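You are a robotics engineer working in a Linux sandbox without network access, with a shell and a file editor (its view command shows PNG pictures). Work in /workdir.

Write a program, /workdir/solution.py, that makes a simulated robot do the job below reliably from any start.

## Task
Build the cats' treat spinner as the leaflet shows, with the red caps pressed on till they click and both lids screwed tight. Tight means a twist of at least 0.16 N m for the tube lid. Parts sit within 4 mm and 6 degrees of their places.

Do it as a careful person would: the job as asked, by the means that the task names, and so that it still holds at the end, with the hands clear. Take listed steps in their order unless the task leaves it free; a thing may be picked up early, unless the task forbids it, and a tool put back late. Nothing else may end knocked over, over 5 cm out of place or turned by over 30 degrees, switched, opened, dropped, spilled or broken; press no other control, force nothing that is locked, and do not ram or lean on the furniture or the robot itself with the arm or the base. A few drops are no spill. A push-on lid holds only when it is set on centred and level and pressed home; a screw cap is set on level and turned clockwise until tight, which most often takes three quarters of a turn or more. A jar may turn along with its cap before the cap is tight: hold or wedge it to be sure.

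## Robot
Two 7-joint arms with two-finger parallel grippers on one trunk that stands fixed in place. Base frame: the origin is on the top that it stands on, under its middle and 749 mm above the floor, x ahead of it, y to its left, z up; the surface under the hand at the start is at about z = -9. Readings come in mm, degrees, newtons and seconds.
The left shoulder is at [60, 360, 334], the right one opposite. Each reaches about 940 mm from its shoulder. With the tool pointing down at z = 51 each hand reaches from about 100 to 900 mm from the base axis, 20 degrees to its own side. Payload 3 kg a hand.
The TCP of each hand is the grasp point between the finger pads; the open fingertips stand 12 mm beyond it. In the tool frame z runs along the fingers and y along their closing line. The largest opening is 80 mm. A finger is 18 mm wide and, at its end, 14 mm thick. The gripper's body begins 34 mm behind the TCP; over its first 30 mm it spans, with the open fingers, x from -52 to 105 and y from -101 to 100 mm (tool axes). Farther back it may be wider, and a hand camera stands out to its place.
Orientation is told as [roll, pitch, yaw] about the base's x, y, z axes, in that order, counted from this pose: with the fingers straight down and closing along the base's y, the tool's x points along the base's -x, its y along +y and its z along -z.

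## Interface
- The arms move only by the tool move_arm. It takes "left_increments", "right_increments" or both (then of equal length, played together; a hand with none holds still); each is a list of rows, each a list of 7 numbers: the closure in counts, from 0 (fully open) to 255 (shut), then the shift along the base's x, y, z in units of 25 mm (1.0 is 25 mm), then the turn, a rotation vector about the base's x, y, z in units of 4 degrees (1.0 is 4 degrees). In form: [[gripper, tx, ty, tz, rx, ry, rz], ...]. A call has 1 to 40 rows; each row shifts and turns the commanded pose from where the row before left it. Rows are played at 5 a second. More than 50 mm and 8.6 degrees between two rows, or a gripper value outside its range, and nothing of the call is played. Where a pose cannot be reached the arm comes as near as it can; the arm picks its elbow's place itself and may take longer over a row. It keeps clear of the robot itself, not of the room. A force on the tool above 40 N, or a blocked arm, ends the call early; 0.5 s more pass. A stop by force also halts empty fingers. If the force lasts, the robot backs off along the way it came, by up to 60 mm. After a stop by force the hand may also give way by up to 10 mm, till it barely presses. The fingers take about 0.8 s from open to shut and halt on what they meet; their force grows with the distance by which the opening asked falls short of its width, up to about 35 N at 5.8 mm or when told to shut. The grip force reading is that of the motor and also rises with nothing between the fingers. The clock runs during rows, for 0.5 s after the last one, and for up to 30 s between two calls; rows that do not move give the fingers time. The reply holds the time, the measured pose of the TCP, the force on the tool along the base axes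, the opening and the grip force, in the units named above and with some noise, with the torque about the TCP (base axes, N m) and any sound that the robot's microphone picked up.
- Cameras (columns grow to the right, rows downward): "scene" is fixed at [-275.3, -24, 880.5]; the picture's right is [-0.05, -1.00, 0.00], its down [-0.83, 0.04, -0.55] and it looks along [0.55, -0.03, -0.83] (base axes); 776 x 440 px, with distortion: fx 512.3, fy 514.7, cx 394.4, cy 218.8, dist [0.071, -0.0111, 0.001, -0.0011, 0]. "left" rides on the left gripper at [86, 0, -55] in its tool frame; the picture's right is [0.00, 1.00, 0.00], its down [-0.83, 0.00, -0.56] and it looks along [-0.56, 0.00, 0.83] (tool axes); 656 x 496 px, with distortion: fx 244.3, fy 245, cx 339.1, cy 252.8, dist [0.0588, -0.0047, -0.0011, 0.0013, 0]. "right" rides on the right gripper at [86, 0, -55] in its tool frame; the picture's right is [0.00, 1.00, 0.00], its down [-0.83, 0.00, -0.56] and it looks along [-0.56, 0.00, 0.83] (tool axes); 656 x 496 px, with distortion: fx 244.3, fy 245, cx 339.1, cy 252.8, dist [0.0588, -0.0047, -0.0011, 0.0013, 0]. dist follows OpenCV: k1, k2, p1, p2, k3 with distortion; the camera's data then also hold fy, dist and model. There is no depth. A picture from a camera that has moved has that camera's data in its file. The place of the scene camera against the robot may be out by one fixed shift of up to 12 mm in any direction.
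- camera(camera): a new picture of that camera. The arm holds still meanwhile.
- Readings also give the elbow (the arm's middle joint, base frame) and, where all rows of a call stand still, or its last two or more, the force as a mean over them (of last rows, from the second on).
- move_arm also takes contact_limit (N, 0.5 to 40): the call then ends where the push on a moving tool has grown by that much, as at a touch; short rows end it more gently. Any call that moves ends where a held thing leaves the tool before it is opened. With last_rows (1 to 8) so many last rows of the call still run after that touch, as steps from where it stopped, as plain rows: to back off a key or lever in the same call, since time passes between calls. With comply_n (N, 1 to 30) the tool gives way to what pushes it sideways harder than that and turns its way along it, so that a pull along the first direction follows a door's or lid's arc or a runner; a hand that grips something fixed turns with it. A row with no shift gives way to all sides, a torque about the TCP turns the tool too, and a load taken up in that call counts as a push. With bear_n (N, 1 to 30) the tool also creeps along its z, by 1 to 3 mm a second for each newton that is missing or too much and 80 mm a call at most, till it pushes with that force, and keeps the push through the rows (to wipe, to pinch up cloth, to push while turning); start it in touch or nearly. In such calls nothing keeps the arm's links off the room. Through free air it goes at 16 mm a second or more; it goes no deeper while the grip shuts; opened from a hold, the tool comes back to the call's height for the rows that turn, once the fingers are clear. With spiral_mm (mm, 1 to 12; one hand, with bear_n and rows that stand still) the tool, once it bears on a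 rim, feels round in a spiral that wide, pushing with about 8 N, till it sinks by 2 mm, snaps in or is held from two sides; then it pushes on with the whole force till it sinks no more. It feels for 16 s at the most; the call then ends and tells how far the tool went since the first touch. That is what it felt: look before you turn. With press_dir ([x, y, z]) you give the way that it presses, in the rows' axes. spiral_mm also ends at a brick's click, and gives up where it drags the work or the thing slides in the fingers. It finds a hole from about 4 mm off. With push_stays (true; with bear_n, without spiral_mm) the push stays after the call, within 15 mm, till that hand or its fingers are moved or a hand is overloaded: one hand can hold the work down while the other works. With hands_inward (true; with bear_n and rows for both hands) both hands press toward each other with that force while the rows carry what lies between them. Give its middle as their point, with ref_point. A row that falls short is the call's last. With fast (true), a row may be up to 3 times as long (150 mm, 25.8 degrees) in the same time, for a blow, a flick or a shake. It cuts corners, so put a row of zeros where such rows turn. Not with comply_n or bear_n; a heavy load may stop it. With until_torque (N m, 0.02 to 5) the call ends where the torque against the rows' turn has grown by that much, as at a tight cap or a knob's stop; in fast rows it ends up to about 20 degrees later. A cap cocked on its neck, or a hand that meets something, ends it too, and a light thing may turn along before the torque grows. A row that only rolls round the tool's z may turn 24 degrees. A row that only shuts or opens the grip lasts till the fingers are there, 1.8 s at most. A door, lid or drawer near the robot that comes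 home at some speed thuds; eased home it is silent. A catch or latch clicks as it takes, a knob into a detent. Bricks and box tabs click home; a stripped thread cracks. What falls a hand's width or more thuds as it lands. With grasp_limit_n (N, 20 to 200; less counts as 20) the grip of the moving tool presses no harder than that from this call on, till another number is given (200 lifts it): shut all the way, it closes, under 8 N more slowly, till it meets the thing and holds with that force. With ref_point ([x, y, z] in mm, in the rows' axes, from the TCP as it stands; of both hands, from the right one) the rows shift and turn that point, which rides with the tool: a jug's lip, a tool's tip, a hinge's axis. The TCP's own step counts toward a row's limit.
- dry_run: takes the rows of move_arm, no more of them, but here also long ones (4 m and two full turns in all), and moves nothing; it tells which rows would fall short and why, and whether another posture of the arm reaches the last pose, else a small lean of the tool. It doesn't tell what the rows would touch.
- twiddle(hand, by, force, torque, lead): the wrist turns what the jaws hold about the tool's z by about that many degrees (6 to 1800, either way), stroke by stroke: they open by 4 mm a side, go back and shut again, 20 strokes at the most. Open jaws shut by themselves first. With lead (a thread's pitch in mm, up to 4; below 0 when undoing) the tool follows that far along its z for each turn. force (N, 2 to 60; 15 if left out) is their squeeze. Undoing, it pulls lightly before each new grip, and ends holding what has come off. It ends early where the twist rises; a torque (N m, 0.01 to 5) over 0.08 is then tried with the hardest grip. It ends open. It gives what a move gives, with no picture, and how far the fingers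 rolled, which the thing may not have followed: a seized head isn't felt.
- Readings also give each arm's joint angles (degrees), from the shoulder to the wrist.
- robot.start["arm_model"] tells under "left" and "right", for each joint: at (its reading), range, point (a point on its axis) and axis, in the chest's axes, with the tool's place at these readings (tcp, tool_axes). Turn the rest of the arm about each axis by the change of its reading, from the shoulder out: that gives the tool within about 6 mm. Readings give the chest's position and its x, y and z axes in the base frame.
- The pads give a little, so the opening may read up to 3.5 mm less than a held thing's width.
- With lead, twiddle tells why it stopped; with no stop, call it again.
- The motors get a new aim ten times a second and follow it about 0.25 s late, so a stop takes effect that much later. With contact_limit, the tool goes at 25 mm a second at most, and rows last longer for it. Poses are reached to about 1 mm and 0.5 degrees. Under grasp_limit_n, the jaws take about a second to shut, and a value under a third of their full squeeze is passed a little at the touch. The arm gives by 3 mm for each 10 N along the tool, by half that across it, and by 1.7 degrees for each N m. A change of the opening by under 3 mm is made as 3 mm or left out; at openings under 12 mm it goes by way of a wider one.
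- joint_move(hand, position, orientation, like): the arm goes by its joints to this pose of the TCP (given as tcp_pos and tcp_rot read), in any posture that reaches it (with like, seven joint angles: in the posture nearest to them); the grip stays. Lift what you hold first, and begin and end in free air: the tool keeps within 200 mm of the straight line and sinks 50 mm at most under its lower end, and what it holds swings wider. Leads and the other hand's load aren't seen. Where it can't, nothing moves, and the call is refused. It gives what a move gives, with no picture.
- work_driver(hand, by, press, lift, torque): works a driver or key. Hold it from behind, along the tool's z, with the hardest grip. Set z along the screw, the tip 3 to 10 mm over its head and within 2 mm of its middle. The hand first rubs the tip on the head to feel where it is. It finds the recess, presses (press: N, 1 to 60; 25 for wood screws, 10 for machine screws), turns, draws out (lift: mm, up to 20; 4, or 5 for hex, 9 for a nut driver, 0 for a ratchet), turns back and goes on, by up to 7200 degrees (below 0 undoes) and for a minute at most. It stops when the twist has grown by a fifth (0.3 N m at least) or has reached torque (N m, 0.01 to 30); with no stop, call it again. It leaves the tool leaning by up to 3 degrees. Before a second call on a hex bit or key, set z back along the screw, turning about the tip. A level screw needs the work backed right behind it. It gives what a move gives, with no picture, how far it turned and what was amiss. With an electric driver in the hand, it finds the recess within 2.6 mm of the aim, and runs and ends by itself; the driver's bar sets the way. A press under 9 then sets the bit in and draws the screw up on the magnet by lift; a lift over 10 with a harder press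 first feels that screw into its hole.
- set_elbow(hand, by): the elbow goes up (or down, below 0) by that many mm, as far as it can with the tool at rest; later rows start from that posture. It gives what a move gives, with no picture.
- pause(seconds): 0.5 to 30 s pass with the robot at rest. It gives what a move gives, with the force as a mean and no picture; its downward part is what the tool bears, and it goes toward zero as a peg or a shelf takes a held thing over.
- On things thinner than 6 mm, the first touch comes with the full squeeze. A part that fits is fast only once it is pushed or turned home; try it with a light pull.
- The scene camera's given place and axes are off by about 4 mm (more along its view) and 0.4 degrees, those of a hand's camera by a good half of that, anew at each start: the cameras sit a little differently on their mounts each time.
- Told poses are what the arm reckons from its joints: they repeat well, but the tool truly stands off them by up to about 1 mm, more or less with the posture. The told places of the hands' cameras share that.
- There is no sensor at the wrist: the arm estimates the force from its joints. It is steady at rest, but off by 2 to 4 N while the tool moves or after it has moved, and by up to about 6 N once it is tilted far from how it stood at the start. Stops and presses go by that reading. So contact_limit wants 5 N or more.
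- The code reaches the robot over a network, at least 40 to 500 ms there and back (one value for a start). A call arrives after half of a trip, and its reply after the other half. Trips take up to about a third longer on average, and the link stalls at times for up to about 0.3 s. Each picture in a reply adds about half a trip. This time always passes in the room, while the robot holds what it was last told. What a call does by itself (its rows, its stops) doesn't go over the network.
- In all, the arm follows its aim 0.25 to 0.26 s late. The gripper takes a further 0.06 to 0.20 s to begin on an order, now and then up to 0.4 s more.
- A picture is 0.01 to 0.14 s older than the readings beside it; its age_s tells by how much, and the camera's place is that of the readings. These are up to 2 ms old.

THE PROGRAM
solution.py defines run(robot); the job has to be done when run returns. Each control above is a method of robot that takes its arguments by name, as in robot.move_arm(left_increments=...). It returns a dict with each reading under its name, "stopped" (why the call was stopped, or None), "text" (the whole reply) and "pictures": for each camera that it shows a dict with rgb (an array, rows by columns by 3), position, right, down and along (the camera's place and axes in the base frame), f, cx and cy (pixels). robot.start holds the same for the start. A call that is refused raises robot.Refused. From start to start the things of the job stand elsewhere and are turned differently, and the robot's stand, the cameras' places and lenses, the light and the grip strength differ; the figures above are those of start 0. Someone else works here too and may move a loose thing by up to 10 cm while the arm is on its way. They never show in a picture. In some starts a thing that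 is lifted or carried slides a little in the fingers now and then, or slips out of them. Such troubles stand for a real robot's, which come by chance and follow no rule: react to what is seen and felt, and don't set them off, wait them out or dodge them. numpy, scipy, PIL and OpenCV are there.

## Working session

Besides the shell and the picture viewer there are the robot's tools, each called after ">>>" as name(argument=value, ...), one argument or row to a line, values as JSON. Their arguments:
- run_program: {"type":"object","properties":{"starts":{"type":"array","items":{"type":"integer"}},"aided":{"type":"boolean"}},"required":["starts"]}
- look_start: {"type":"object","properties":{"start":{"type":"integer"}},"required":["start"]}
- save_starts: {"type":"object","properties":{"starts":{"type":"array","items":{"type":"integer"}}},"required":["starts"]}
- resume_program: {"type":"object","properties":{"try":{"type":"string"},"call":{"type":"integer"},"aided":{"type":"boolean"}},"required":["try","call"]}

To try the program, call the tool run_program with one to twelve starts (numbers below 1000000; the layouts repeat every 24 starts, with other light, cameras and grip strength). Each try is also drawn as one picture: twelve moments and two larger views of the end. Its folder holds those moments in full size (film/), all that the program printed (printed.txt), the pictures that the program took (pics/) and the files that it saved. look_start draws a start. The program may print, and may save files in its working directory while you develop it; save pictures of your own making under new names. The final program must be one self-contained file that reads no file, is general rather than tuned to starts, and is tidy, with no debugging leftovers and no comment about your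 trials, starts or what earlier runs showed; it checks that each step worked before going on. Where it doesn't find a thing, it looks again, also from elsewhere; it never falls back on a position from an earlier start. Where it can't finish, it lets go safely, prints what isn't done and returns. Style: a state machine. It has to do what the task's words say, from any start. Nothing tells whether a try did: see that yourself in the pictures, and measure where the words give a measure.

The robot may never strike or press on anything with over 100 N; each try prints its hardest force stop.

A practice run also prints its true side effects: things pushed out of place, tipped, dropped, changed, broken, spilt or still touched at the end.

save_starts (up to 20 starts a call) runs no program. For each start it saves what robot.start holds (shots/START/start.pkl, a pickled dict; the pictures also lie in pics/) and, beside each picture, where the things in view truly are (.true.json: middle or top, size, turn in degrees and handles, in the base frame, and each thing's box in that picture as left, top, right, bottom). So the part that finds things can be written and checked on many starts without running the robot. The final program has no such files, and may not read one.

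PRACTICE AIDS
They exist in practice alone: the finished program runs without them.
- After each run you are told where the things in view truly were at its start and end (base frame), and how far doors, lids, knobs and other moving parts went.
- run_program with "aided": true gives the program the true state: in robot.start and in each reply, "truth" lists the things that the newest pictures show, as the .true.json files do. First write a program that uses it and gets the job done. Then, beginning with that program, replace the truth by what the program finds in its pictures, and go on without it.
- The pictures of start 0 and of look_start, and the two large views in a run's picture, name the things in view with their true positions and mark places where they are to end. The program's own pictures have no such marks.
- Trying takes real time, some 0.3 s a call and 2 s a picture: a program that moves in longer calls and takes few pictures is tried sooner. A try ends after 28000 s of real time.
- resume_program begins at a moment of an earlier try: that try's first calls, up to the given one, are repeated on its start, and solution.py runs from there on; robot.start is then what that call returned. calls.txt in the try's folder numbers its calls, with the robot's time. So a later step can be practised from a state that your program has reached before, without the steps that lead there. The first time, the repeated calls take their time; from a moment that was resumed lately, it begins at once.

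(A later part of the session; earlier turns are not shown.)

```bash
cd /workdir && ls -la . src dev runs && cat dev/build.sh && cat src/10_geometry.py src/20_parts.py
```

```text
.:
total 68
drwxr-xr-x  8 agent agent  4096 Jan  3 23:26 .
drwxr-xr-x 22 root  root   4096 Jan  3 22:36 ..
drwxr-xr-x  2 agent agent  4096 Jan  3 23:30 dev
drwxr-xr-x  2 agent agent  4096 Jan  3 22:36 pics
drwxr-xr-x 20 agent agent  4096 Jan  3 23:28 runs
drwxr-xr-x 32 agent agent  4096 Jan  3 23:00 shots
-rw-r--r--  1 agent agent 32757 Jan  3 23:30 solution.py
drwxr-xr-x  2 agent agent  4096 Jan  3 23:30 src
drwxr-xr-x  3 agent agent  4096 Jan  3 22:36 start0

dev:
total 7268
drwxr-xr-x 2 agent agent    4096 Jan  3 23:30 .
drwxr-xr-x 8 agent agent    4096 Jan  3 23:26 ..
-rw-r--r-- 1 agent agent 1124732 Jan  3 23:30 a.png
-rwxr-xr-x 1 agent agent     176 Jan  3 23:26 build.sh
-rw-r--r-- 1 agent agent    2149 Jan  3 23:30 cal.pkl
-rw-r--r-- 1 agent agent    1272 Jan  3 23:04 cam.py
-rw-r--r-- 1 agent agent    2522 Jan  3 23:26 collect.py
-rw-r--r-- 1 agent agent    1213 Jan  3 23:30 common.py
-rw-r--r-- 1 agent agent  178741 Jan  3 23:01 lay.png
-rw-r--r-- 1 agent agent    1868 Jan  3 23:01 lay.py
-rw-r--r-- 1 agent agent     448 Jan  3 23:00 m.py
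-rw-r--r-- 1 agent agent 3093506 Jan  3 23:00 m0.png
-rw-r--r-- 1 agent agent 2954650 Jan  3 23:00 m1.png
-rw-r--r-- 1 agent agent     721 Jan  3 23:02 mont.py
-rw-r--r-- 1 agent agent   32757 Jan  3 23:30 sol.py
-rw-r--r-- 1 agent agent    1111 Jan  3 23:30 t.py
-rw-r--r-- 1 agent agent    2570 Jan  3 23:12 xlib.py

runs:
total 80
drwxr-xr-x 20 agent agent 4096 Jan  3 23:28 .
drwxr-xr-x  8 agent agent 4096 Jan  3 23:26 ..
drwxr-xr-x  4 agent agent 4096 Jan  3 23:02 003_start1
drwxr-xr-x  4 agent agent 4096 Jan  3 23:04 004_start1
drwxr-xr-x  4 agent agent 4096 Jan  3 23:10 005_start1
drwxr-xr-x  4 agent agent 4096 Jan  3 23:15 006_start1
drwxr-xr-x  4 agent agent 4096 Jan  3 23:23 007_start1
drwxr-xr-x  4 agent agent 4096 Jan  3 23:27 008_start0
drwxr-xr-x  4 agent agent 4096 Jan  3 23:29 009_start1
drwxr-xr-x  4 agent agent 4096 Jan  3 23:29 009_start10
drwxr-xr-x  4 agent agent 4096 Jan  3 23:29 009_start11
drwxr-xr-x  4 agent agent 4096 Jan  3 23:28 009_start12
drwxr-xr-x  4 agent agent 4096 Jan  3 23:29 009_start2
drwxr-xr-x  4 agent agent 4096 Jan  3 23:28 009_start3
drwxr-xr-x  4 agent agent 4096 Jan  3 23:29 009_start4
drwxr-xr-x  4 agent agent 4096 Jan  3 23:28 009_start5
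drwxr-xr-x  4 agent agent 4096 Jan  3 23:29 009_start6
drwxr-xr-x  4 agent agent 4096 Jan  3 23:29 009_start7
drwxr-xr-x  4 agent agent 4096 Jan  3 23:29 009_start8
drwxr-xr-x  4 agent agent 4096 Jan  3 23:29 009_start9

src:
total 44
drwxr-xr-x 2 agent agent  4096 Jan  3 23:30 .
drwxr-xr-x 8 agent agent  4096 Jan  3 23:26 ..
-rw-r--r-- 1 agent agent  3897 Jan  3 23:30 10_geometry.py
-rw-r--r-- 1 agent agent  3988 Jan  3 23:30 20_parts.py
-rw-r--r-- 1 agent agent 12261 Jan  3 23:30 30_arm.py
-rw-r--r-- 1 agent agent  8849 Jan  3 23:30 40_vision.py
-rw-r--r-- 1 agent agent  3762 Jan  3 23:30 60_hands.py
#!/bin/bash
# build.sh [extra files]: dev/sol.py = clean program, solution.py = program + extras
cd /workdir; cat src/[0-9]*.py > dev/sol.py; cat dev/sol.py "$@" > solution.py
"""Builds the cats' treat spinner: three uprights, two tubes, three caps, two lids.

Lengths are in mm, angles in degrees, poses are 4 x 4 matrices in the base frame.
"""
import itertools
from collections import namedtuple

import cv2
import numpy as np
from numpy.linalg import inv, norm
from scipy.sparse.csgraph import dijkstra
from scipy.spatial.transform import Rotation

# ---------------------------------------------------------------- geometry

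X, Y, Z = np.eye(3)

# A box, or a cylinder along its z; half holds the half sizes.
Solid = namedtuple("Solid", "pose half round")


def shift(offset):
    pose = np.eye(4)
    pose[:3, 3] = offset
    return pose


def turn(rotation_vector):
    pose = np.eye(4)
    pose[:3, :3] = cv2.Rodrigues(np.radians(np.asarray(rotation_vector, float)))[0]
    return pose


def turn_of(pose):
    return Rotation.from_matrix(pose[..., :3, :3]).as_rotvec(degrees=True)


def place_of(pose):
    return pose[..., :3, 3]


def yaw_of(pose):
    return np.degrees(np.arctan2(pose[1, 0], pose[0, 0]))


def angle_between(a, b):
    return np.degrees(np.arctan2(norm(np.cross(a, b)), np.dot(a, b)))


def apply(pose, points):
    """Points (n, 3) carried by one pose or by a stack of poses."""
    return points @ np.swapaxes(pose[..., :3, :3], -1, -2) + pose[..., None, :3, 3]


def steps_between(a, b):
    """Poses on the straight way from a up to, but without, b."""
    offset, rotation = place_of(b) - place_of(a), turn_of(inv(a) @ b)
    count = int(max(norm(offset) / 35, norm(rotation) / 15)) + 1
    return [shift(offset * n / count) @ a @ turn(rotation * n / count) for n in range(count)]


def box(centre, size):
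    return Solid(shift(centre), np.array(size) / 2, False)


def cylinder(centre, diameter, length, rotation=(0, 0, 0)):
    return Solid(shift(centre) @ turn(rotation), np.array([diameter, diameter, length]) / 2, True)


def placed(pose, solids):
    return [solid._replace(pose=pose @ solid.pose) for solid in solids]


def corners(solid):
    if solid.round:
        around = np.radians(np.arange(0, 360, 30))
        unit = [(np.cos(a), np.sin(a), z) for a in around for z in (-1, 1)]
    else:
        unit = list(itertools.product((-1, 1), repeat=3))
    return apply(solid.pose, np.array(unit) * solid.half)


def distance_to(solids, points):
    """Signed distance from each point to the nearest of the solids."""
    flat = points.reshape(-1, 3).T
    nearest = np.full(flat.shape[1], 1e4)
    for solid in solids:
        x, y, z = np.abs(solid.pose[:3, :3].T @ (flat - solid.pose[:3, 3:]))
        if solid.round:
            x, y = np.sqrt(x * x + y * y) - solid.half[0], -1e4
        else:
            x, y = x - solid.half[0], y - solid.half[1]
        z = z - solid.half[2]
        outside = np.sqrt(np.maximum(x, 0) ** 2 + np.maximum(y, 0) ** 2 + np.maximum(z, 0) ** 2)
        inside = np.minimum(np.maximum(np.maximum(x, y), z), 0)
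        nearest = np.minimum(nearest, outside + inside)
    return nearest.reshape(points.shape[:-1])


def hidden_by(solids, points, eye):
    """Which points have one of the solids between them and the eye."""
    hidden = np.zeros(len(points), bool)
    for solid in solids:
        to_solid = inv(solid.pose)
        start = apply(to_solid, points)
        ray = apply(to_solid, eye[None]) - start + 1e-9
        half = solid.half - 0.15
        one, other = (-half - start) / ray, (half - start) / ray
        enter, leave = np.minimum(one, other), np.maximum(one, other)
        if solid.round:
            a = np.sum(ray[:, :2] ** 2, 1)
            b = np.sum(ray[:, :2] * start[:, :2], 1)
            c = np.sum(start[:, :2] ** 2, 1) - half[0] ** 2
            root = np.sqrt(np.maximum(b * b - a * c, 0))
            enter[:, 0], leave[:, 0] = (-b - root) / a, (-b + root) / a
        hidden |= np.maximum(enter.max(1), 0) < np.minimum(leave.min(1), 1)
    return hidden


# ---------------------------------------------------------------- the parts

# Points on a shape's edges, each with its direction and the two faces that meet there.
# A smooth edge shows only where it is the outline.
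Edges = namedtuple("Edges", "points along face_a face_b smooth")

# A part's frame is at its middle, with the axes that it has in the finished spinner:
# x along the board and z up. The frames of board and leaflet lie on the table.
Shape = namedtuple("Shape", "solids edges")

MORTISE_PITCH = 78
BOARD_TOP = 25
MORTISE_FLOOR = 7
UPRIGHT_TOP = 142
TUBE_TOP = 153


def line_edge(start, end, face_a, face_b, smooth=False):
    start, end = np.array(start, float), np.array(end, float)
    length = norm(end - start)
    along = (end - start) / length
    return [(start + along * at, along, face_a, face_b, smooth)
            for at in np.linspace(1.5, length - 1.5, int(2.2 * np.sqrt(length)))]


def ring_edge(centre, radius, flat_face, outward=1):
    """A level circle between a flat face and a wall (outward 0: a painted circle)."""
    radials = [turn(a * Z)[:3, 0] for a in np.linspace(0, 360, int(12 * np.sqrt(radius)), endpoint=False)]
    return [(np.add(centre, radius * r), np.cross(Z, r), flat_face, outward * r if outward else flat_face, False)
            for r in radials]


def solid_edges(solid):
    half, found = solid.half, []
    if solid.round:
        found = ring_edge(half * Z, half[0], Z) + ring_edge(-half * Z, half[0], -Z)
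        for angle in range(0, 360, 6):
            before, radial, after = (turn((angle + d) * Z)[:3, 0] for d in (-3, 0, 3))
            found += line_edge(half * (radial - Z), half * (radial + Z), before, after, True)
    else:
        for along, a, b in ((X, Y, Z), (Y, Z, X), (Z, X, Y)):
            for face_a, face_b in itertools.product((a, -a), (b, -b)):
                middle = face_a + face_b
                found += line_edge(half * (middle - along), half * (middle + along), face_a, face_b)
    axes = solid.pose[:3, :3]
    return [(axes @ p + place_of(solid.pose), axes @ t, axes @ a, axes @ b, s) for p, t, a, b, s in found]


def bundle(edge_points):
    return Edges(*map(np.array, zip(*edge_points)))


def shape(solids, more_edges=()):
    """A shape from its solids, without the seams where they join."""
    found = [edge for solid in solids for edge in solid_edges(solid)]
    edges = bundle(found)
    sharp = ~edges.smooth[:, None]
    free = np.minimum(distance_to(solids, edges.points + 0.6 * edges.face_a - 0.3 * edges.face_b * sharp),
                      distance_to(solids, edges.points + 0.6 * edges.face_b - 0.3 * edges.face_a * sharp)) > 0
    return Shape(solids, bundle(list(itertools.compress(found, free)) + list(more_edges)))


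def mortise_rims():
    half = np.array([8.4, 20.4, 0])
    for index, (across, along) in itertools.product((-1, 0, 1), ((X, Y), (-X, Y), (Y, X), (-Y, X))):
        middle = (index * MORTISE_PITCH, 0, BOARD_TOP) + half * across
        yield from line_edge(middle - half * along, middle + half * along, Z, Z)


LID_DOTS = np.array([12.5 * turn(angle * Z)[:3, 0] + 8 * Z for angle in (0, 120, 240)])
LID_DOT_RADIUS = 5.5

SHAPES = {
    "board": shape([box((0, 0, BOARD_TOP / 2), (250, 150, BOARD_TOP))]
                   + [box((0, y, BOARD_TOP + 4), (250, 8, 8)) for y in (-71, 71)], mortise_rims()),
    "upright": shape([box((0, 0, -14), (16, 40, 107))]
                     + [box((0, y, 53.5), (16, 15, 28)) for y in (-12.5, 12.5)]),
    "tube": shape([cylinder((0, 0, -6), 44, 83), cylinder((0, 0, 41.5), 41, 12)]
                  + [cylinder((side * x, 0, 12.5), diameter, length, 90 * Y) for side in (-1, 1)
                     for x, diameter, length in ((25.5, 14, 10), (34.25, 8, 7.5))],
                  ring_edge(47.5 * Z, 18, Z, -1)),
    "cap": shape([box((0, 0, 0), (23, 47, 17))]),
    "lid": shape([cylinder((0, 0, 0), 50, 16)],
                 [edge for dot in LID_DOTS for edge in ring_edge(dot, LID_DOT_RADIUS, Z, 0)]),
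}
```

```bash
cd /workdir && cat src/30_arm.py src/40_vision.py
```

```text
# ---------------------------------------------------------------- the robot's shape and reach

# Link length, offset and twist of the seven joints (modified Denavit-Hartenberg).
LINKS = [(0, 333, 0), (0, 0, -90), (0, 316, 90), (82.5, 0, 90),
         (-82.5, 384, -90), (0, 0, 90), (88, 0, 90)]
LINK_POSES = [turn(twist * X) @ shift((length, 0, offset)) for length, offset, twist in LINKS]
FLANGE_TO_TOOL = shift(207 * Z) @ turn(135 * Z)
TOOL_DOWN = turn(180 * Y)
JOINT_SLACK = 3
SIDES = ("left", "right")
OTHER = dict(zip(SIDES, SIDES[::-1]))

# Balls that fill the links: link (from 0), x, y, z, radius.
ARM_BALLS = np.array([
    (0, 0, -75, 0, 60), (0, 0, -20, 0, 64), (0, 0, -20, -70, 62), (0, 0, 0, -125, 62),
    (0, 0, 0, -180, 62), (1, 0, 0, 25, 62), (1, 0, 0, 75, 60), (1, 0, -65, 25, 62),
    (1, 0, -125, 0, 60), (1, 0, -175, 0, 60), (2, 0, 0, -95, 60), (2, 30, 10, -45, 58),
    (2, 82, 20, 0, 56), (2, 82, 60, 0, 54), (3, 0, 0, 20, 56), (3, 0, 0, 60, 54),
    (3, -45, 35, 20, 56), (3, -82, 70, 0, 58), (3, -82, 115, 0, 58), (4, 0, 0, -215, 58),
    (4, 0, 40, -170, 48), (4, 0, 75, -125, 36), (4, 0, 88, -85, 34), (4, 0, 88, -45, 40),
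    (4, 0, 80, 0, 52), (4, 0, 35, 0, 52), (5, 0, 0, 5, 52), (5, 45, 10, 0, 50),
    (5, 88, 38, 0, 48), (5, 88, -10, 0, 48), (6, 0, 0, 45, 46), (6, 0, 0, 75, 46),
    (6, 35, 35, 82, 28), (6, 55, 55, 84, 24)], float)
BALL_LINK = ARM_BALLS[:, 0].astype(int)

# Balls that fill the gripper's body, the plug on its back and the camera, in the tool frame.
HAND_BALLS = np.array(
    [(0, y, -52, 20) for y in np.linspace(-86, 86, 11)]
    + [(0, y, -80, 26) for y in np.linspace(-79, 79, 7)]
    + [(-41, y, z, 13) for y in (-12, 12) for z in (-51, -70)]
    + [(93, 0, -65, 22), (72, 0, -85, 11), (52, 0, -100, 11)], float)

# The camera mast and the feet of the two arms.
ROBOT_BODY = [cylinder((0, 0, 20), 114, 60), cylinder((0, 0, 62), 84, 40),
              box((-28, 0, 90), (190, 58, 26)), cylinder((-85, 0, 95), 76, 40),
              cylinder((-92, 0, 590), 42, 1000, (0, -10, 0))]
for foot_y in (360, -360):
    ROBOT_BODY += [cylinder((55, foot_y, 70), 160, 140), box((-15, foot_y, 65), (165, 185, 130))]
FOOT_PLATES = [box((28, foot_y, -5), (256, 192, 12)) for foot_y in (360, -360)]


def finger_balls(opening):
    one = [(x, y, z, 3) for x in (-6, 6) for y in (3, 11) for z in (9.5, -3)]
    one += [(0, 11, -13, 10), (0, 14, -26, 12)]
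    return np.array([(x, side * (opening / 2 + y), z, r) for side in (-1, 1) for x, y, z, r in one])


def spin(radians):
    """A stack of turns about z."""
    pose = np.tile(np.eye(4), np.shape(radians) + (1, 1))
    pose[..., 0, 0] = pose[..., 1, 1] = np.cos(radians)
    pose[..., 1, 0] = np.sin(radians)
    pose[..., 0, 1] = -pose[..., 1, 0]
    return pose


class Arm:
    """Kinematics of one arm. A posture is seven joint angles as the readings give them."""

    ZERO = np.array([0, 0, 0, 0, 0, 180, 45])

    def __init__(self, side, start):
        model = start["arm_model"][side]
        mirror = -1 if side == "left" else 1
        self.sense = np.array([mirror, 1, mirror, -1, mirror, -1, mirror])
        self.low, self.high = np.array(model["range"]).T
        self.base = shift(np.add(start["chest position"], model["point"][0]) - LINKS[0][1] * Z)

    def frames(self, postures):
        joints = spin(np.radians(np.atleast_2d(postures) * self.sense + self.ZERO))
        frame, frames = self.base, []
        for index, link in enumerate(LINK_POSES):
            frame = frame @ link @ joints[:, index]
            frames.append(frame)
        return np.stack(frames + [frame @ FLANGE_TO_TOOL], 1)

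    def tool(self, posture):
        return self.frames(posture)[0, 7]

    def slack(self, postures):
        """How far each joint is from the nearer end of its range."""
        return np.minimum(postures - self.low, self.high - postures)

    def postures_for(self, tool):
        """The postures that reach a pose, with the last joint as the free parameter."""
        q7 = np.radians(np.tile(np.arange(-160, 161), 2))
        wrist = tool @ inv(FLANGE_TO_TOOL) @ spin(-q7) @ inv(LINK_POSES[6])
        shoulder = apply(inv(wrist), place_of(self.base @ LINK_POSES[0])[None])[:, 0]
        upper, fore = complex(-82.5, -316), complex(-82.5, 384)
        cosine = (abs(upper) ** 2 + abs(fore) ** 2 - np.sum(shoulder ** 2, 1)) / (2 * abs(upper * fore))
        q4 = np.arccos(np.clip(cosine, -1, 1)) + np.angle(upper) - np.angle(fore)
        span = upper * np.exp(-1j * q4) - fore
        sine = shoulder[:, 2] / span.real
        q5 = np.arcsin(np.clip(sine, -1, 1))
        q5[len(q5) // 2:] = np.pi - q5[len(q5) // 2:]
        q6 = np.arctan2(span.imag, span.real * np.cos(q5)) - np.arctan2(shoulder[:, 1], shoulder[:, 0])
        rest = wrist @ inv(LINK_POSES[3] @ spin(q4) @ LINK_POSES[4] @ spin(q5) @ LINK_POSES[5] @ spin(q6))
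        q1 = np.arctan2(rest[:, 1, 2], rest[:, 0, 2])
        q2 = np.arccos(np.clip(rest[:, 2, 2], -1, 1))
        q3 = np.arctan2(rest[:, 2, 1], -rest[:, 2, 0])
        real = (np.abs(cosine) < 1) & (np.abs(sine) < 1)
        joints = np.degrees(np.stack([q1, q2, q3, q4, q5, q6, q7], 1)[real])
        joints = np.vstack([joints, joints * [1, -1, 1, 1, 1, 1, 1] + [180, 0, 180, 0, 0, 0, 0]])
        postures = ((joints - self.ZERO) * self.sense - self.low) % 360 + self.low
        postures = postures[self.slack(postures).min(1) > JOINT_SLACK]
        travel = np.cumsum(np.abs(np.diff(postures, axis=0, prepend=postures[:1])).max(1))
        return postures[np.unique(travel // 9, return_index=True)[1]]

    def jacobian(self, frames):
        """Tool motion per radian of each joint, with 300 mm counted as one radian."""
        axes = frames[:, :7, :3, 2] * self.sense[:, None]
        levers = place_of(frames[:, 7:]) - place_of(frames[:, :7])
        return np.swapaxes(np.concatenate([np.cross(axes, levers) / 300, axes], 2), 1, 2)

    def follow(self, postures, tool):
        """Where the postures go if the tool moves to a near pose, and which of them get there."""
        for _ in range(4):
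            frames = self.frames(postures)
            error = np.hstack([(place_of(tool) - place_of(frames[:, 7])) / 300,
                               np.radians(turn_of(tool @ inv(frames[:, 7])))])
            jacobian = self.jacobian(frames)
            transposed = np.swapaxes(jacobian, 1, 2)
            step = transposed @ np.linalg.solve(jacobian @ transposed + 1e-3 * np.eye(6), error[..., None])
            postures = postures + np.degrees(step[..., 0])
        return postures, norm(error, axis=1) < 0.003

    def dexterity(self, postures):
        return np.linalg.svd(self.jacobian(self.frames(postures)), compute_uv=False)[:, -1]

    def balls(self, postures):
        """The middles of the balls of the links, and the tool's poses."""
        frames = self.frames(postures)
        links = frames[:, BALL_LINK]
        return np.einsum("nbij,bj->nbi", links[..., :3, :3], ARM_BALLS[:, 1:4]) + place_of(links), frames[:, 7]


class Room:
    """What one arm has to keep clear of, and its ways through that."""

    WAY_GAP = 25

    def __init__(self, arm, solids, other_balls, opening, load=None):
        self.arm, self.solids, self.other_balls = arm, solids + ROBOT_BODY + FOOT_PLATES, other_balls
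        self.tip_balls = finger_balls(opening)
        if load is not None:
            self.tip_balls = np.vstack([self.tip_balls, load])

    def tip_gap(self, tools):
        balls = self.tip_balls
        return (distance_to(self.solids, apply(tools, balls[:, :3])) - balls[:, 3]).min(-1)

    def hand_gap(self, tools):
        return (distance_to(self.solids, apply(tools, HAND_BALLS[:, :3])) - HAND_BALLS[:, 3]).min(-1)

    def arm_gap(self, postures):
        """The least gap between the links and the room, the other arm or the arm's own trunk."""
        def between(a, a_radii, b, b_radii):
            square = np.sum(a * a, -1)[..., None] + np.sum(b * b, -1)[..., None, :]
            square = square - 2 * a @ np.swapaxes(b, -1, -2)
            return (np.sqrt(np.abs(square)) - a_radii[:, None] - b_radii).min((-1, -2))

        links, tools = self.arm.balls(postures)
        radii, moving, trunk, wrist = ARM_BALLS[:, 4], BALL_LINK > 1, BALL_LINK <= 1, BALL_LINK >= 4
        on_tool = np.vstack([HAND_BALLS, self.tip_balls])
        whole = np.concatenate([links, apply(tools, on_tool[:, :3])], 1)
        whole_radii = np.concatenate([radii, on_tool[:, 3]])
        end = np.concatenate([wrist, np.ones(len(on_tool), bool)])
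        return np.min([(distance_to(self.solids, links[:, moving]) - radii[moving]).min(1),
                       between(whole, whole_radii, self.other_balls, radii) - 20,
                       between(whole[:, end], whole_radii[end], links[:, trunk], radii[trunk])], 0)

    def gap(self, postures):
        tools = self.arm.frames(postures)[:, 7]
        return np.min([self.tip_gap(tools), self.hand_gap(tools), self.arm_gap(postures)], 0)

    def postures_along(self, tools):
        """Postures for the first of these poses that can go straight on through the rest.

        Gives them with their costs, the cheapest first.
        """
        nothing = np.zeros((0, 7)), np.zeros(0)
        tools = np.array([step for a, b in zip(tools, tools[1:]) for step in steps_between(a, b)]
                         + [tools[-1]])
        tip, hand = self.tip_gap(tools).min(), self.hand_gap(tools).min()
        if tip < 0.5 or hand < 1.5:
            return nothing
        postures = self.arm.postures_for(tools[-1])
        cost = np.zeros(len(postures))
        for tool in tools[::-1]:
            if not len(postures):
                return nothing
            postures, reached = self.arm.follow(postures, tool)
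            slack, gap = self.arm.slack(postures), self.arm_gap(postures)
            dexterity = self.arm.dexterity(postures)
            cost = np.maximum(cost, 4 * np.exp(-slack / 9).sum(1) + 5 * np.exp(-np.maximum(gap, 0) / 18)
                              + 5 * np.exp(-dexterity / 0.09) + 0.6 * (postures[:, 2] / 100) ** 2)
            keep = reached & (slack.min(1) > JOINT_SLACK) & (gap > 8) & (dexterity > 0.05)
            postures, cost = postures[keep], cost[keep]
        order = np.argsort(cost)
        return postures[order], cost[order] + 2 * np.exp(-hand / 10)

    def way(self, start, goal):
        """Postures that lead from start to goal with clear straight legs between them, or None."""
        ends = np.array([start, goal])
        end_gaps = self.gap(ends)

        def clear(a, b):
            postures = np.linspace(a, b, int(np.abs(b - a).max() / 1.5) + 2)
            from_ends = np.abs(postures[:, None] - ends).max(2)
            wanted = np.minimum(self.WAY_GAP, (end_gaps - 3 + 0.4 * from_ends).min(1))
            return bool(np.all(self.gap(postures) > wanted))

        random = np.random.default_rng(0)
        nodes, tested = ends, {}
        for spread in (0, 8, 15, 25, 25, 40, 40, 60, 90):
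            if spread:
                more = start + random.uniform(-0.2, 1.2, (90, 1)).clip(0, 1) * (goal - start)
                more = np.clip(more + random.normal(0, spread, more.shape),
                               self.arm.low + 8, self.arm.high - 8)
                nodes = np.vstack([nodes, more[self.gap(more) > self.WAY_GAP + 15][:35]])
            tips = place_of(self.arm.frames(nodes)[:, 7])
            length = norm(nodes[:, None] - nodes, axis=2) + norm(tips[:, None] - tips, axis=2) / 4 + 20
            for _ in range(80):
                for (a, b), is_clear in tested.items():
                    if not is_clear:
                        length[a, b] = length[b, a] = np.inf
                total, before = dijkstra(length, indices=1, return_predecessors=True)
                if np.isinf(total[0]):
                    break
                chain = [0]
                while chain[-1] != 1:
                    leg = (chain[-1], before[chain[-1]])
                    if leg not in tested:
                        tested[leg] = clear(*nodes[list(leg)])
                    if not tested[leg]:
                        break
                    chain.append(leg[1])
                else:
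                    return nodes[chain]
        return None


# ---------------------------------------------------------------- pictures

# Brightness and two colour differences, weighted so that shadows count for little.
CONTRAST = np.array([[0.2, 0.2, 0.2], [1, -1, 0], [0, 1, -1]], np.float32)


def sample(image, pixels):
    """The image's values at an (n, m, 2) array of pixel positions."""
    return cv2.remap(image, pixels.astype(np.float32), None, cv2.INTER_LINEAR)


class View:
    """A picture with its camera. The camera's frame has x to the right, y down and z ahead."""

    def __init__(self, picture):
        self.rgb = np.asarray(picture["rgb"], np.float32)
        self.pose = shift(picture["position"])
        left, _, right = np.linalg.svd(np.transpose([picture[axis] for axis in ("right", "down", "along")]))
        self.pose[:3, :3] = left @ right
        self.focal = np.array([picture["f"], picture.get("fy", picture["f"])])
        self.centre = np.array([picture["cx"], picture["cy"]])
        self.distortion = np.array(picture.get("dist", np.zeros(5)), float)
        self.usable = np.zeros(self.rgb.shape[:2], np.uint8)
        self.usable[3:-3, 3:-3] = 1

    def project(self, points):
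        local = (points - place_of(self.pose)) @ self.pose[:3, :3]
        depth = np.maximum(local[..., 2], 0.4 * np.hypot(local[..., 0], local[..., 1]) + 1e-6)
        x, y = local[..., 0] / depth, local[..., 1] / depth
        k1, k2, p1, p2, k3 = self.distortion
        r2 = x * x + y * y
        gain = 1 + r2 * (k1 + r2 * (k2 + r2 * k3))
        return np.stack([x * gain + 2 * p1 * x * y + p2 * (r2 + 2 * x * x),
                         y * gain + 2 * p2 * x * y + p1 * (r2 + 2 * y * y)], -1) * self.focal + self.centre

    def shows(self, points):
        return sample(self.usable, self.project(points)[None])[0] > 0

    def blank_out(self, middles, radii):
        """Marks what these balls cover as not usable."""
        rays = middles - place_of(self.pose)
        for middle, ray, radius in zip(middles, rays, radii):
            if ray @ self.pose[:3, 2] > 1.2 * radius:
                across = np.linalg.svd(ray[None])[2][1:]
                around = np.radians(np.arange(0, 360, 30))
                rim = np.transpose([np.cos(around), np.sin(around)]) @ across
                rim = middle + rim * radius / np.sqrt(1 - radius ** 2 / (ray @ ray))
                cv2.fillConvexPoly(self.usable, cv2.convexHull(self.project(rim).astype(np.int32)), 0)

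    def balance(self, table):
        """Takes the colour cast out, so that the table top comes out grey."""
        x, y = np.meshgrid(np.arange(100, 560, 8), np.arange(-560, 300, 8))
        points = np.stack([x.ravel(), y.ravel(), np.full(x.size, table)], 1)
        colours = sample(self.rgb, self.project(points)[None])[0][self.shows(points)] + 1
        greyish = colours[(colours.min(1) > 0.72 * colours.max(1)) & (colours.max(1) < 250)]
        if len(greyish) > 50:
            self.rgb = self.rgb / np.median(greyish / greyish.mean(1, keepdims=True), 0)

    def edges_seen(self, outline, pose, others=()):
        """The points and directions, in the base frame, of those edges that this view shows."""
        edges, eye = outline.edges, place_of(inv(pose) @ self.pose)
        rays = eye - edges.points
        rays /= norm(rays, axis=1, keepdims=True)
        a, b = np.sum(rays * edges.face_a, 1), np.sum(rays * edges.face_b, 1)
        index = np.flatnonzero((a * b <= 0) | (~edges.smooth & (np.minimum(a, b) > 0.15)))
        index = index[~hidden_by(outline.solids, edges.points[index], eye)]
        points, along = apply(pose, edges.points[index]), edges.along[index] @ pose[:3, :3].T
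        if not len(points):
            return points, along
        keep = self.shows(points) & ~hidden_by(others, points, place_of(self.pose))
        return points[keep], along[keep]

    def normals(self, points, along):
        tangents = self.project(points + 0.1 * along) - self.project(points)
        return tangents[:, ::-1] * (1, -1) / (norm(tangents, axis=1, keepdims=True) + 1e-9)

    def edge_strength(self, pixels, normals, offsets):
        """The contrast across each edge point, at these offsets along its normal."""
        def colours(further):
            across = pixels[:, None] + normals[:, None] * (offsets + further)[:, None]
            beside = normals[:, None, ::-1] * (1, -1)
            return np.mean([sample(self.rgb, across + side * beside) for side in (-1, 0, 1)], 0)

        before, after = colours(-0.9), colours(0.9)
        brightness = cv2.blur((before + after).max(2) / 2, (25, 1), borderType=cv2.BORDER_REPLICATE)
        return norm((after - before) @ CONTRAST.T, axis=2), brightness + 30


# ---------------------------------------------------------------- fitting shapes to edges

# agreement is the share of the edge points that lie on an edge in the pictures.
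Fit = namedtuple("Fit", "pose agreement count")


def nudge(frame, step):
    """The motion by a shift and a turn (six numbers) along and about the axes of a frame."""
    return frame @ shift(step[:3]) @ turn(step[3:]) @ inv(frame)


def edge_slopes(view, points, normals, frame):
    """By how many pixels each edge point moves along its normal for each kind of nudge."""
    pixels = view.project(points)
    return np.transpose([np.sum((view.project(apply(nudge(frame, 0.05 * step), points)) - pixels) * normals, 1)
                         for step in np.eye(6)]) / 0.05


def fit_edges(views, outline, pose, frame, leeway, others=(), reaches=(4, 3, 2, 1.5, 1.5)):
    """Moves a shape onto the edges nearest to it, by about leeway (six numbers, in a frame) at most."""
    leeway, total, agreement, count = np.array(leeway, float), np.zeros(6), 0, 0
    for reach in reaches:
        slopes, misses, weights = [], [], []
        for view in views:
            points, along = view.edges_seen(outline, nudge(frame, total * leeway) @ pose, others)
            if len(points) < 5:
                continue
            normals, offsets = view.normals(points, along), np.arange(-2 * reach, 2 * reach + 0.1, 0.5)
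            strength, brightness = view.edge_strength(view.project(points), normals, offsets)
            is_peak = (strength[:, 1:-1] >= strength[:, :-2]) & (strength[:, 1:-1] > strength[:, 2:])
            merit = np.tanh(strength / brightness / 0.25) * np.exp(-0.5 * (offsets / reach) ** 2)
            rows, best = np.arange(len(points)), np.argmax(merit[:, 1:-1] * is_peak, 1)
            before, peak, after = (strength[rows, best + n] for n in range(3))
            between = (after - before) / np.maximum(2 * peak - before - after, 1e-6) / 4
            misses.append(offsets[best + 1] + between.clip(-0.5, 0.5))
            weights.append(is_peak[rows, best] * np.tanh(peak / brightness[rows, best] / 0.08) ** 2)
            slopes.append(edge_slopes(view, points, normals, frame) * leeway)
        if not slopes:
            return Fit(pose, 0, 0)
        slopes, misses, weights = map(np.concatenate, (slopes, misses, weights))
        step = np.zeros(6)
        for tolerance in reach * np.array([1, 0.6, 0.4, 0.4]):
            trust = weights / (1 + ((misses - slopes @ step) / tolerance) ** 2) ** 2
            step = np.linalg.solve(slopes.T * trust @ slopes + np.eye(6), slopes.T * trust @ misses - total)
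        total += step
        agreement, count = np.mean((np.abs(misses - slopes @ step) < 1) & (weights > 0.12)), len(misses)
    return Fit(nudge(frame, total * leeway) @ pose, agreement, count)


def seek_edges(views, outline, pose, frame, leeway, others=()):
    """Like fit_edges, but first tries poses all over the leeway for the one that lies on most edges."""
    leeway = np.array(leeway, float)
    steps = np.random.default_rng(0).uniform(-1, 1, (6000, 6))
    steps[::2] *= 0.4
    merit, count = np.zeros(len(steps)), 0
    for view in views:
        points, along = view.edges_seen(outline, pose, others)
        if len(points) < 5:
            continue
        normals, offsets = view.normals(points, along), np.arange(-45, 45.1, 0.5)
        strength, brightness = view.edge_strength(view.project(points), normals, offsets)
        strength = cv2.dilate(np.tanh(strength / brightness / 0.15), np.ones((1, 3)))
        strength = cv2.GaussianBlur(strength, (9, 1), 1.5)
        moves = (steps * leeway) @ edge_slopes(view, points, normals, frame).T
        columns = np.rint(2 * (moves - offsets[0])).astype(int).clip(0, len(offsets) - 1)
        merit += strength[np.arange(len(points)), columns].sum(1)
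        count += len(points)
    best = np.argsort(0.01 * count * norm(steps, axis=1) - merit)[:3]
    fits = [fit_edges(views, outline, nudge(frame, step * leeway * (leeway >= 1)) @ pose, frame, leeway, others)
            for step in [np.zeros(6), *steps[best]]]
    return max(fits, key=lambda fit: fit.agreement + 0.02 * (fit is fits[0]))
```

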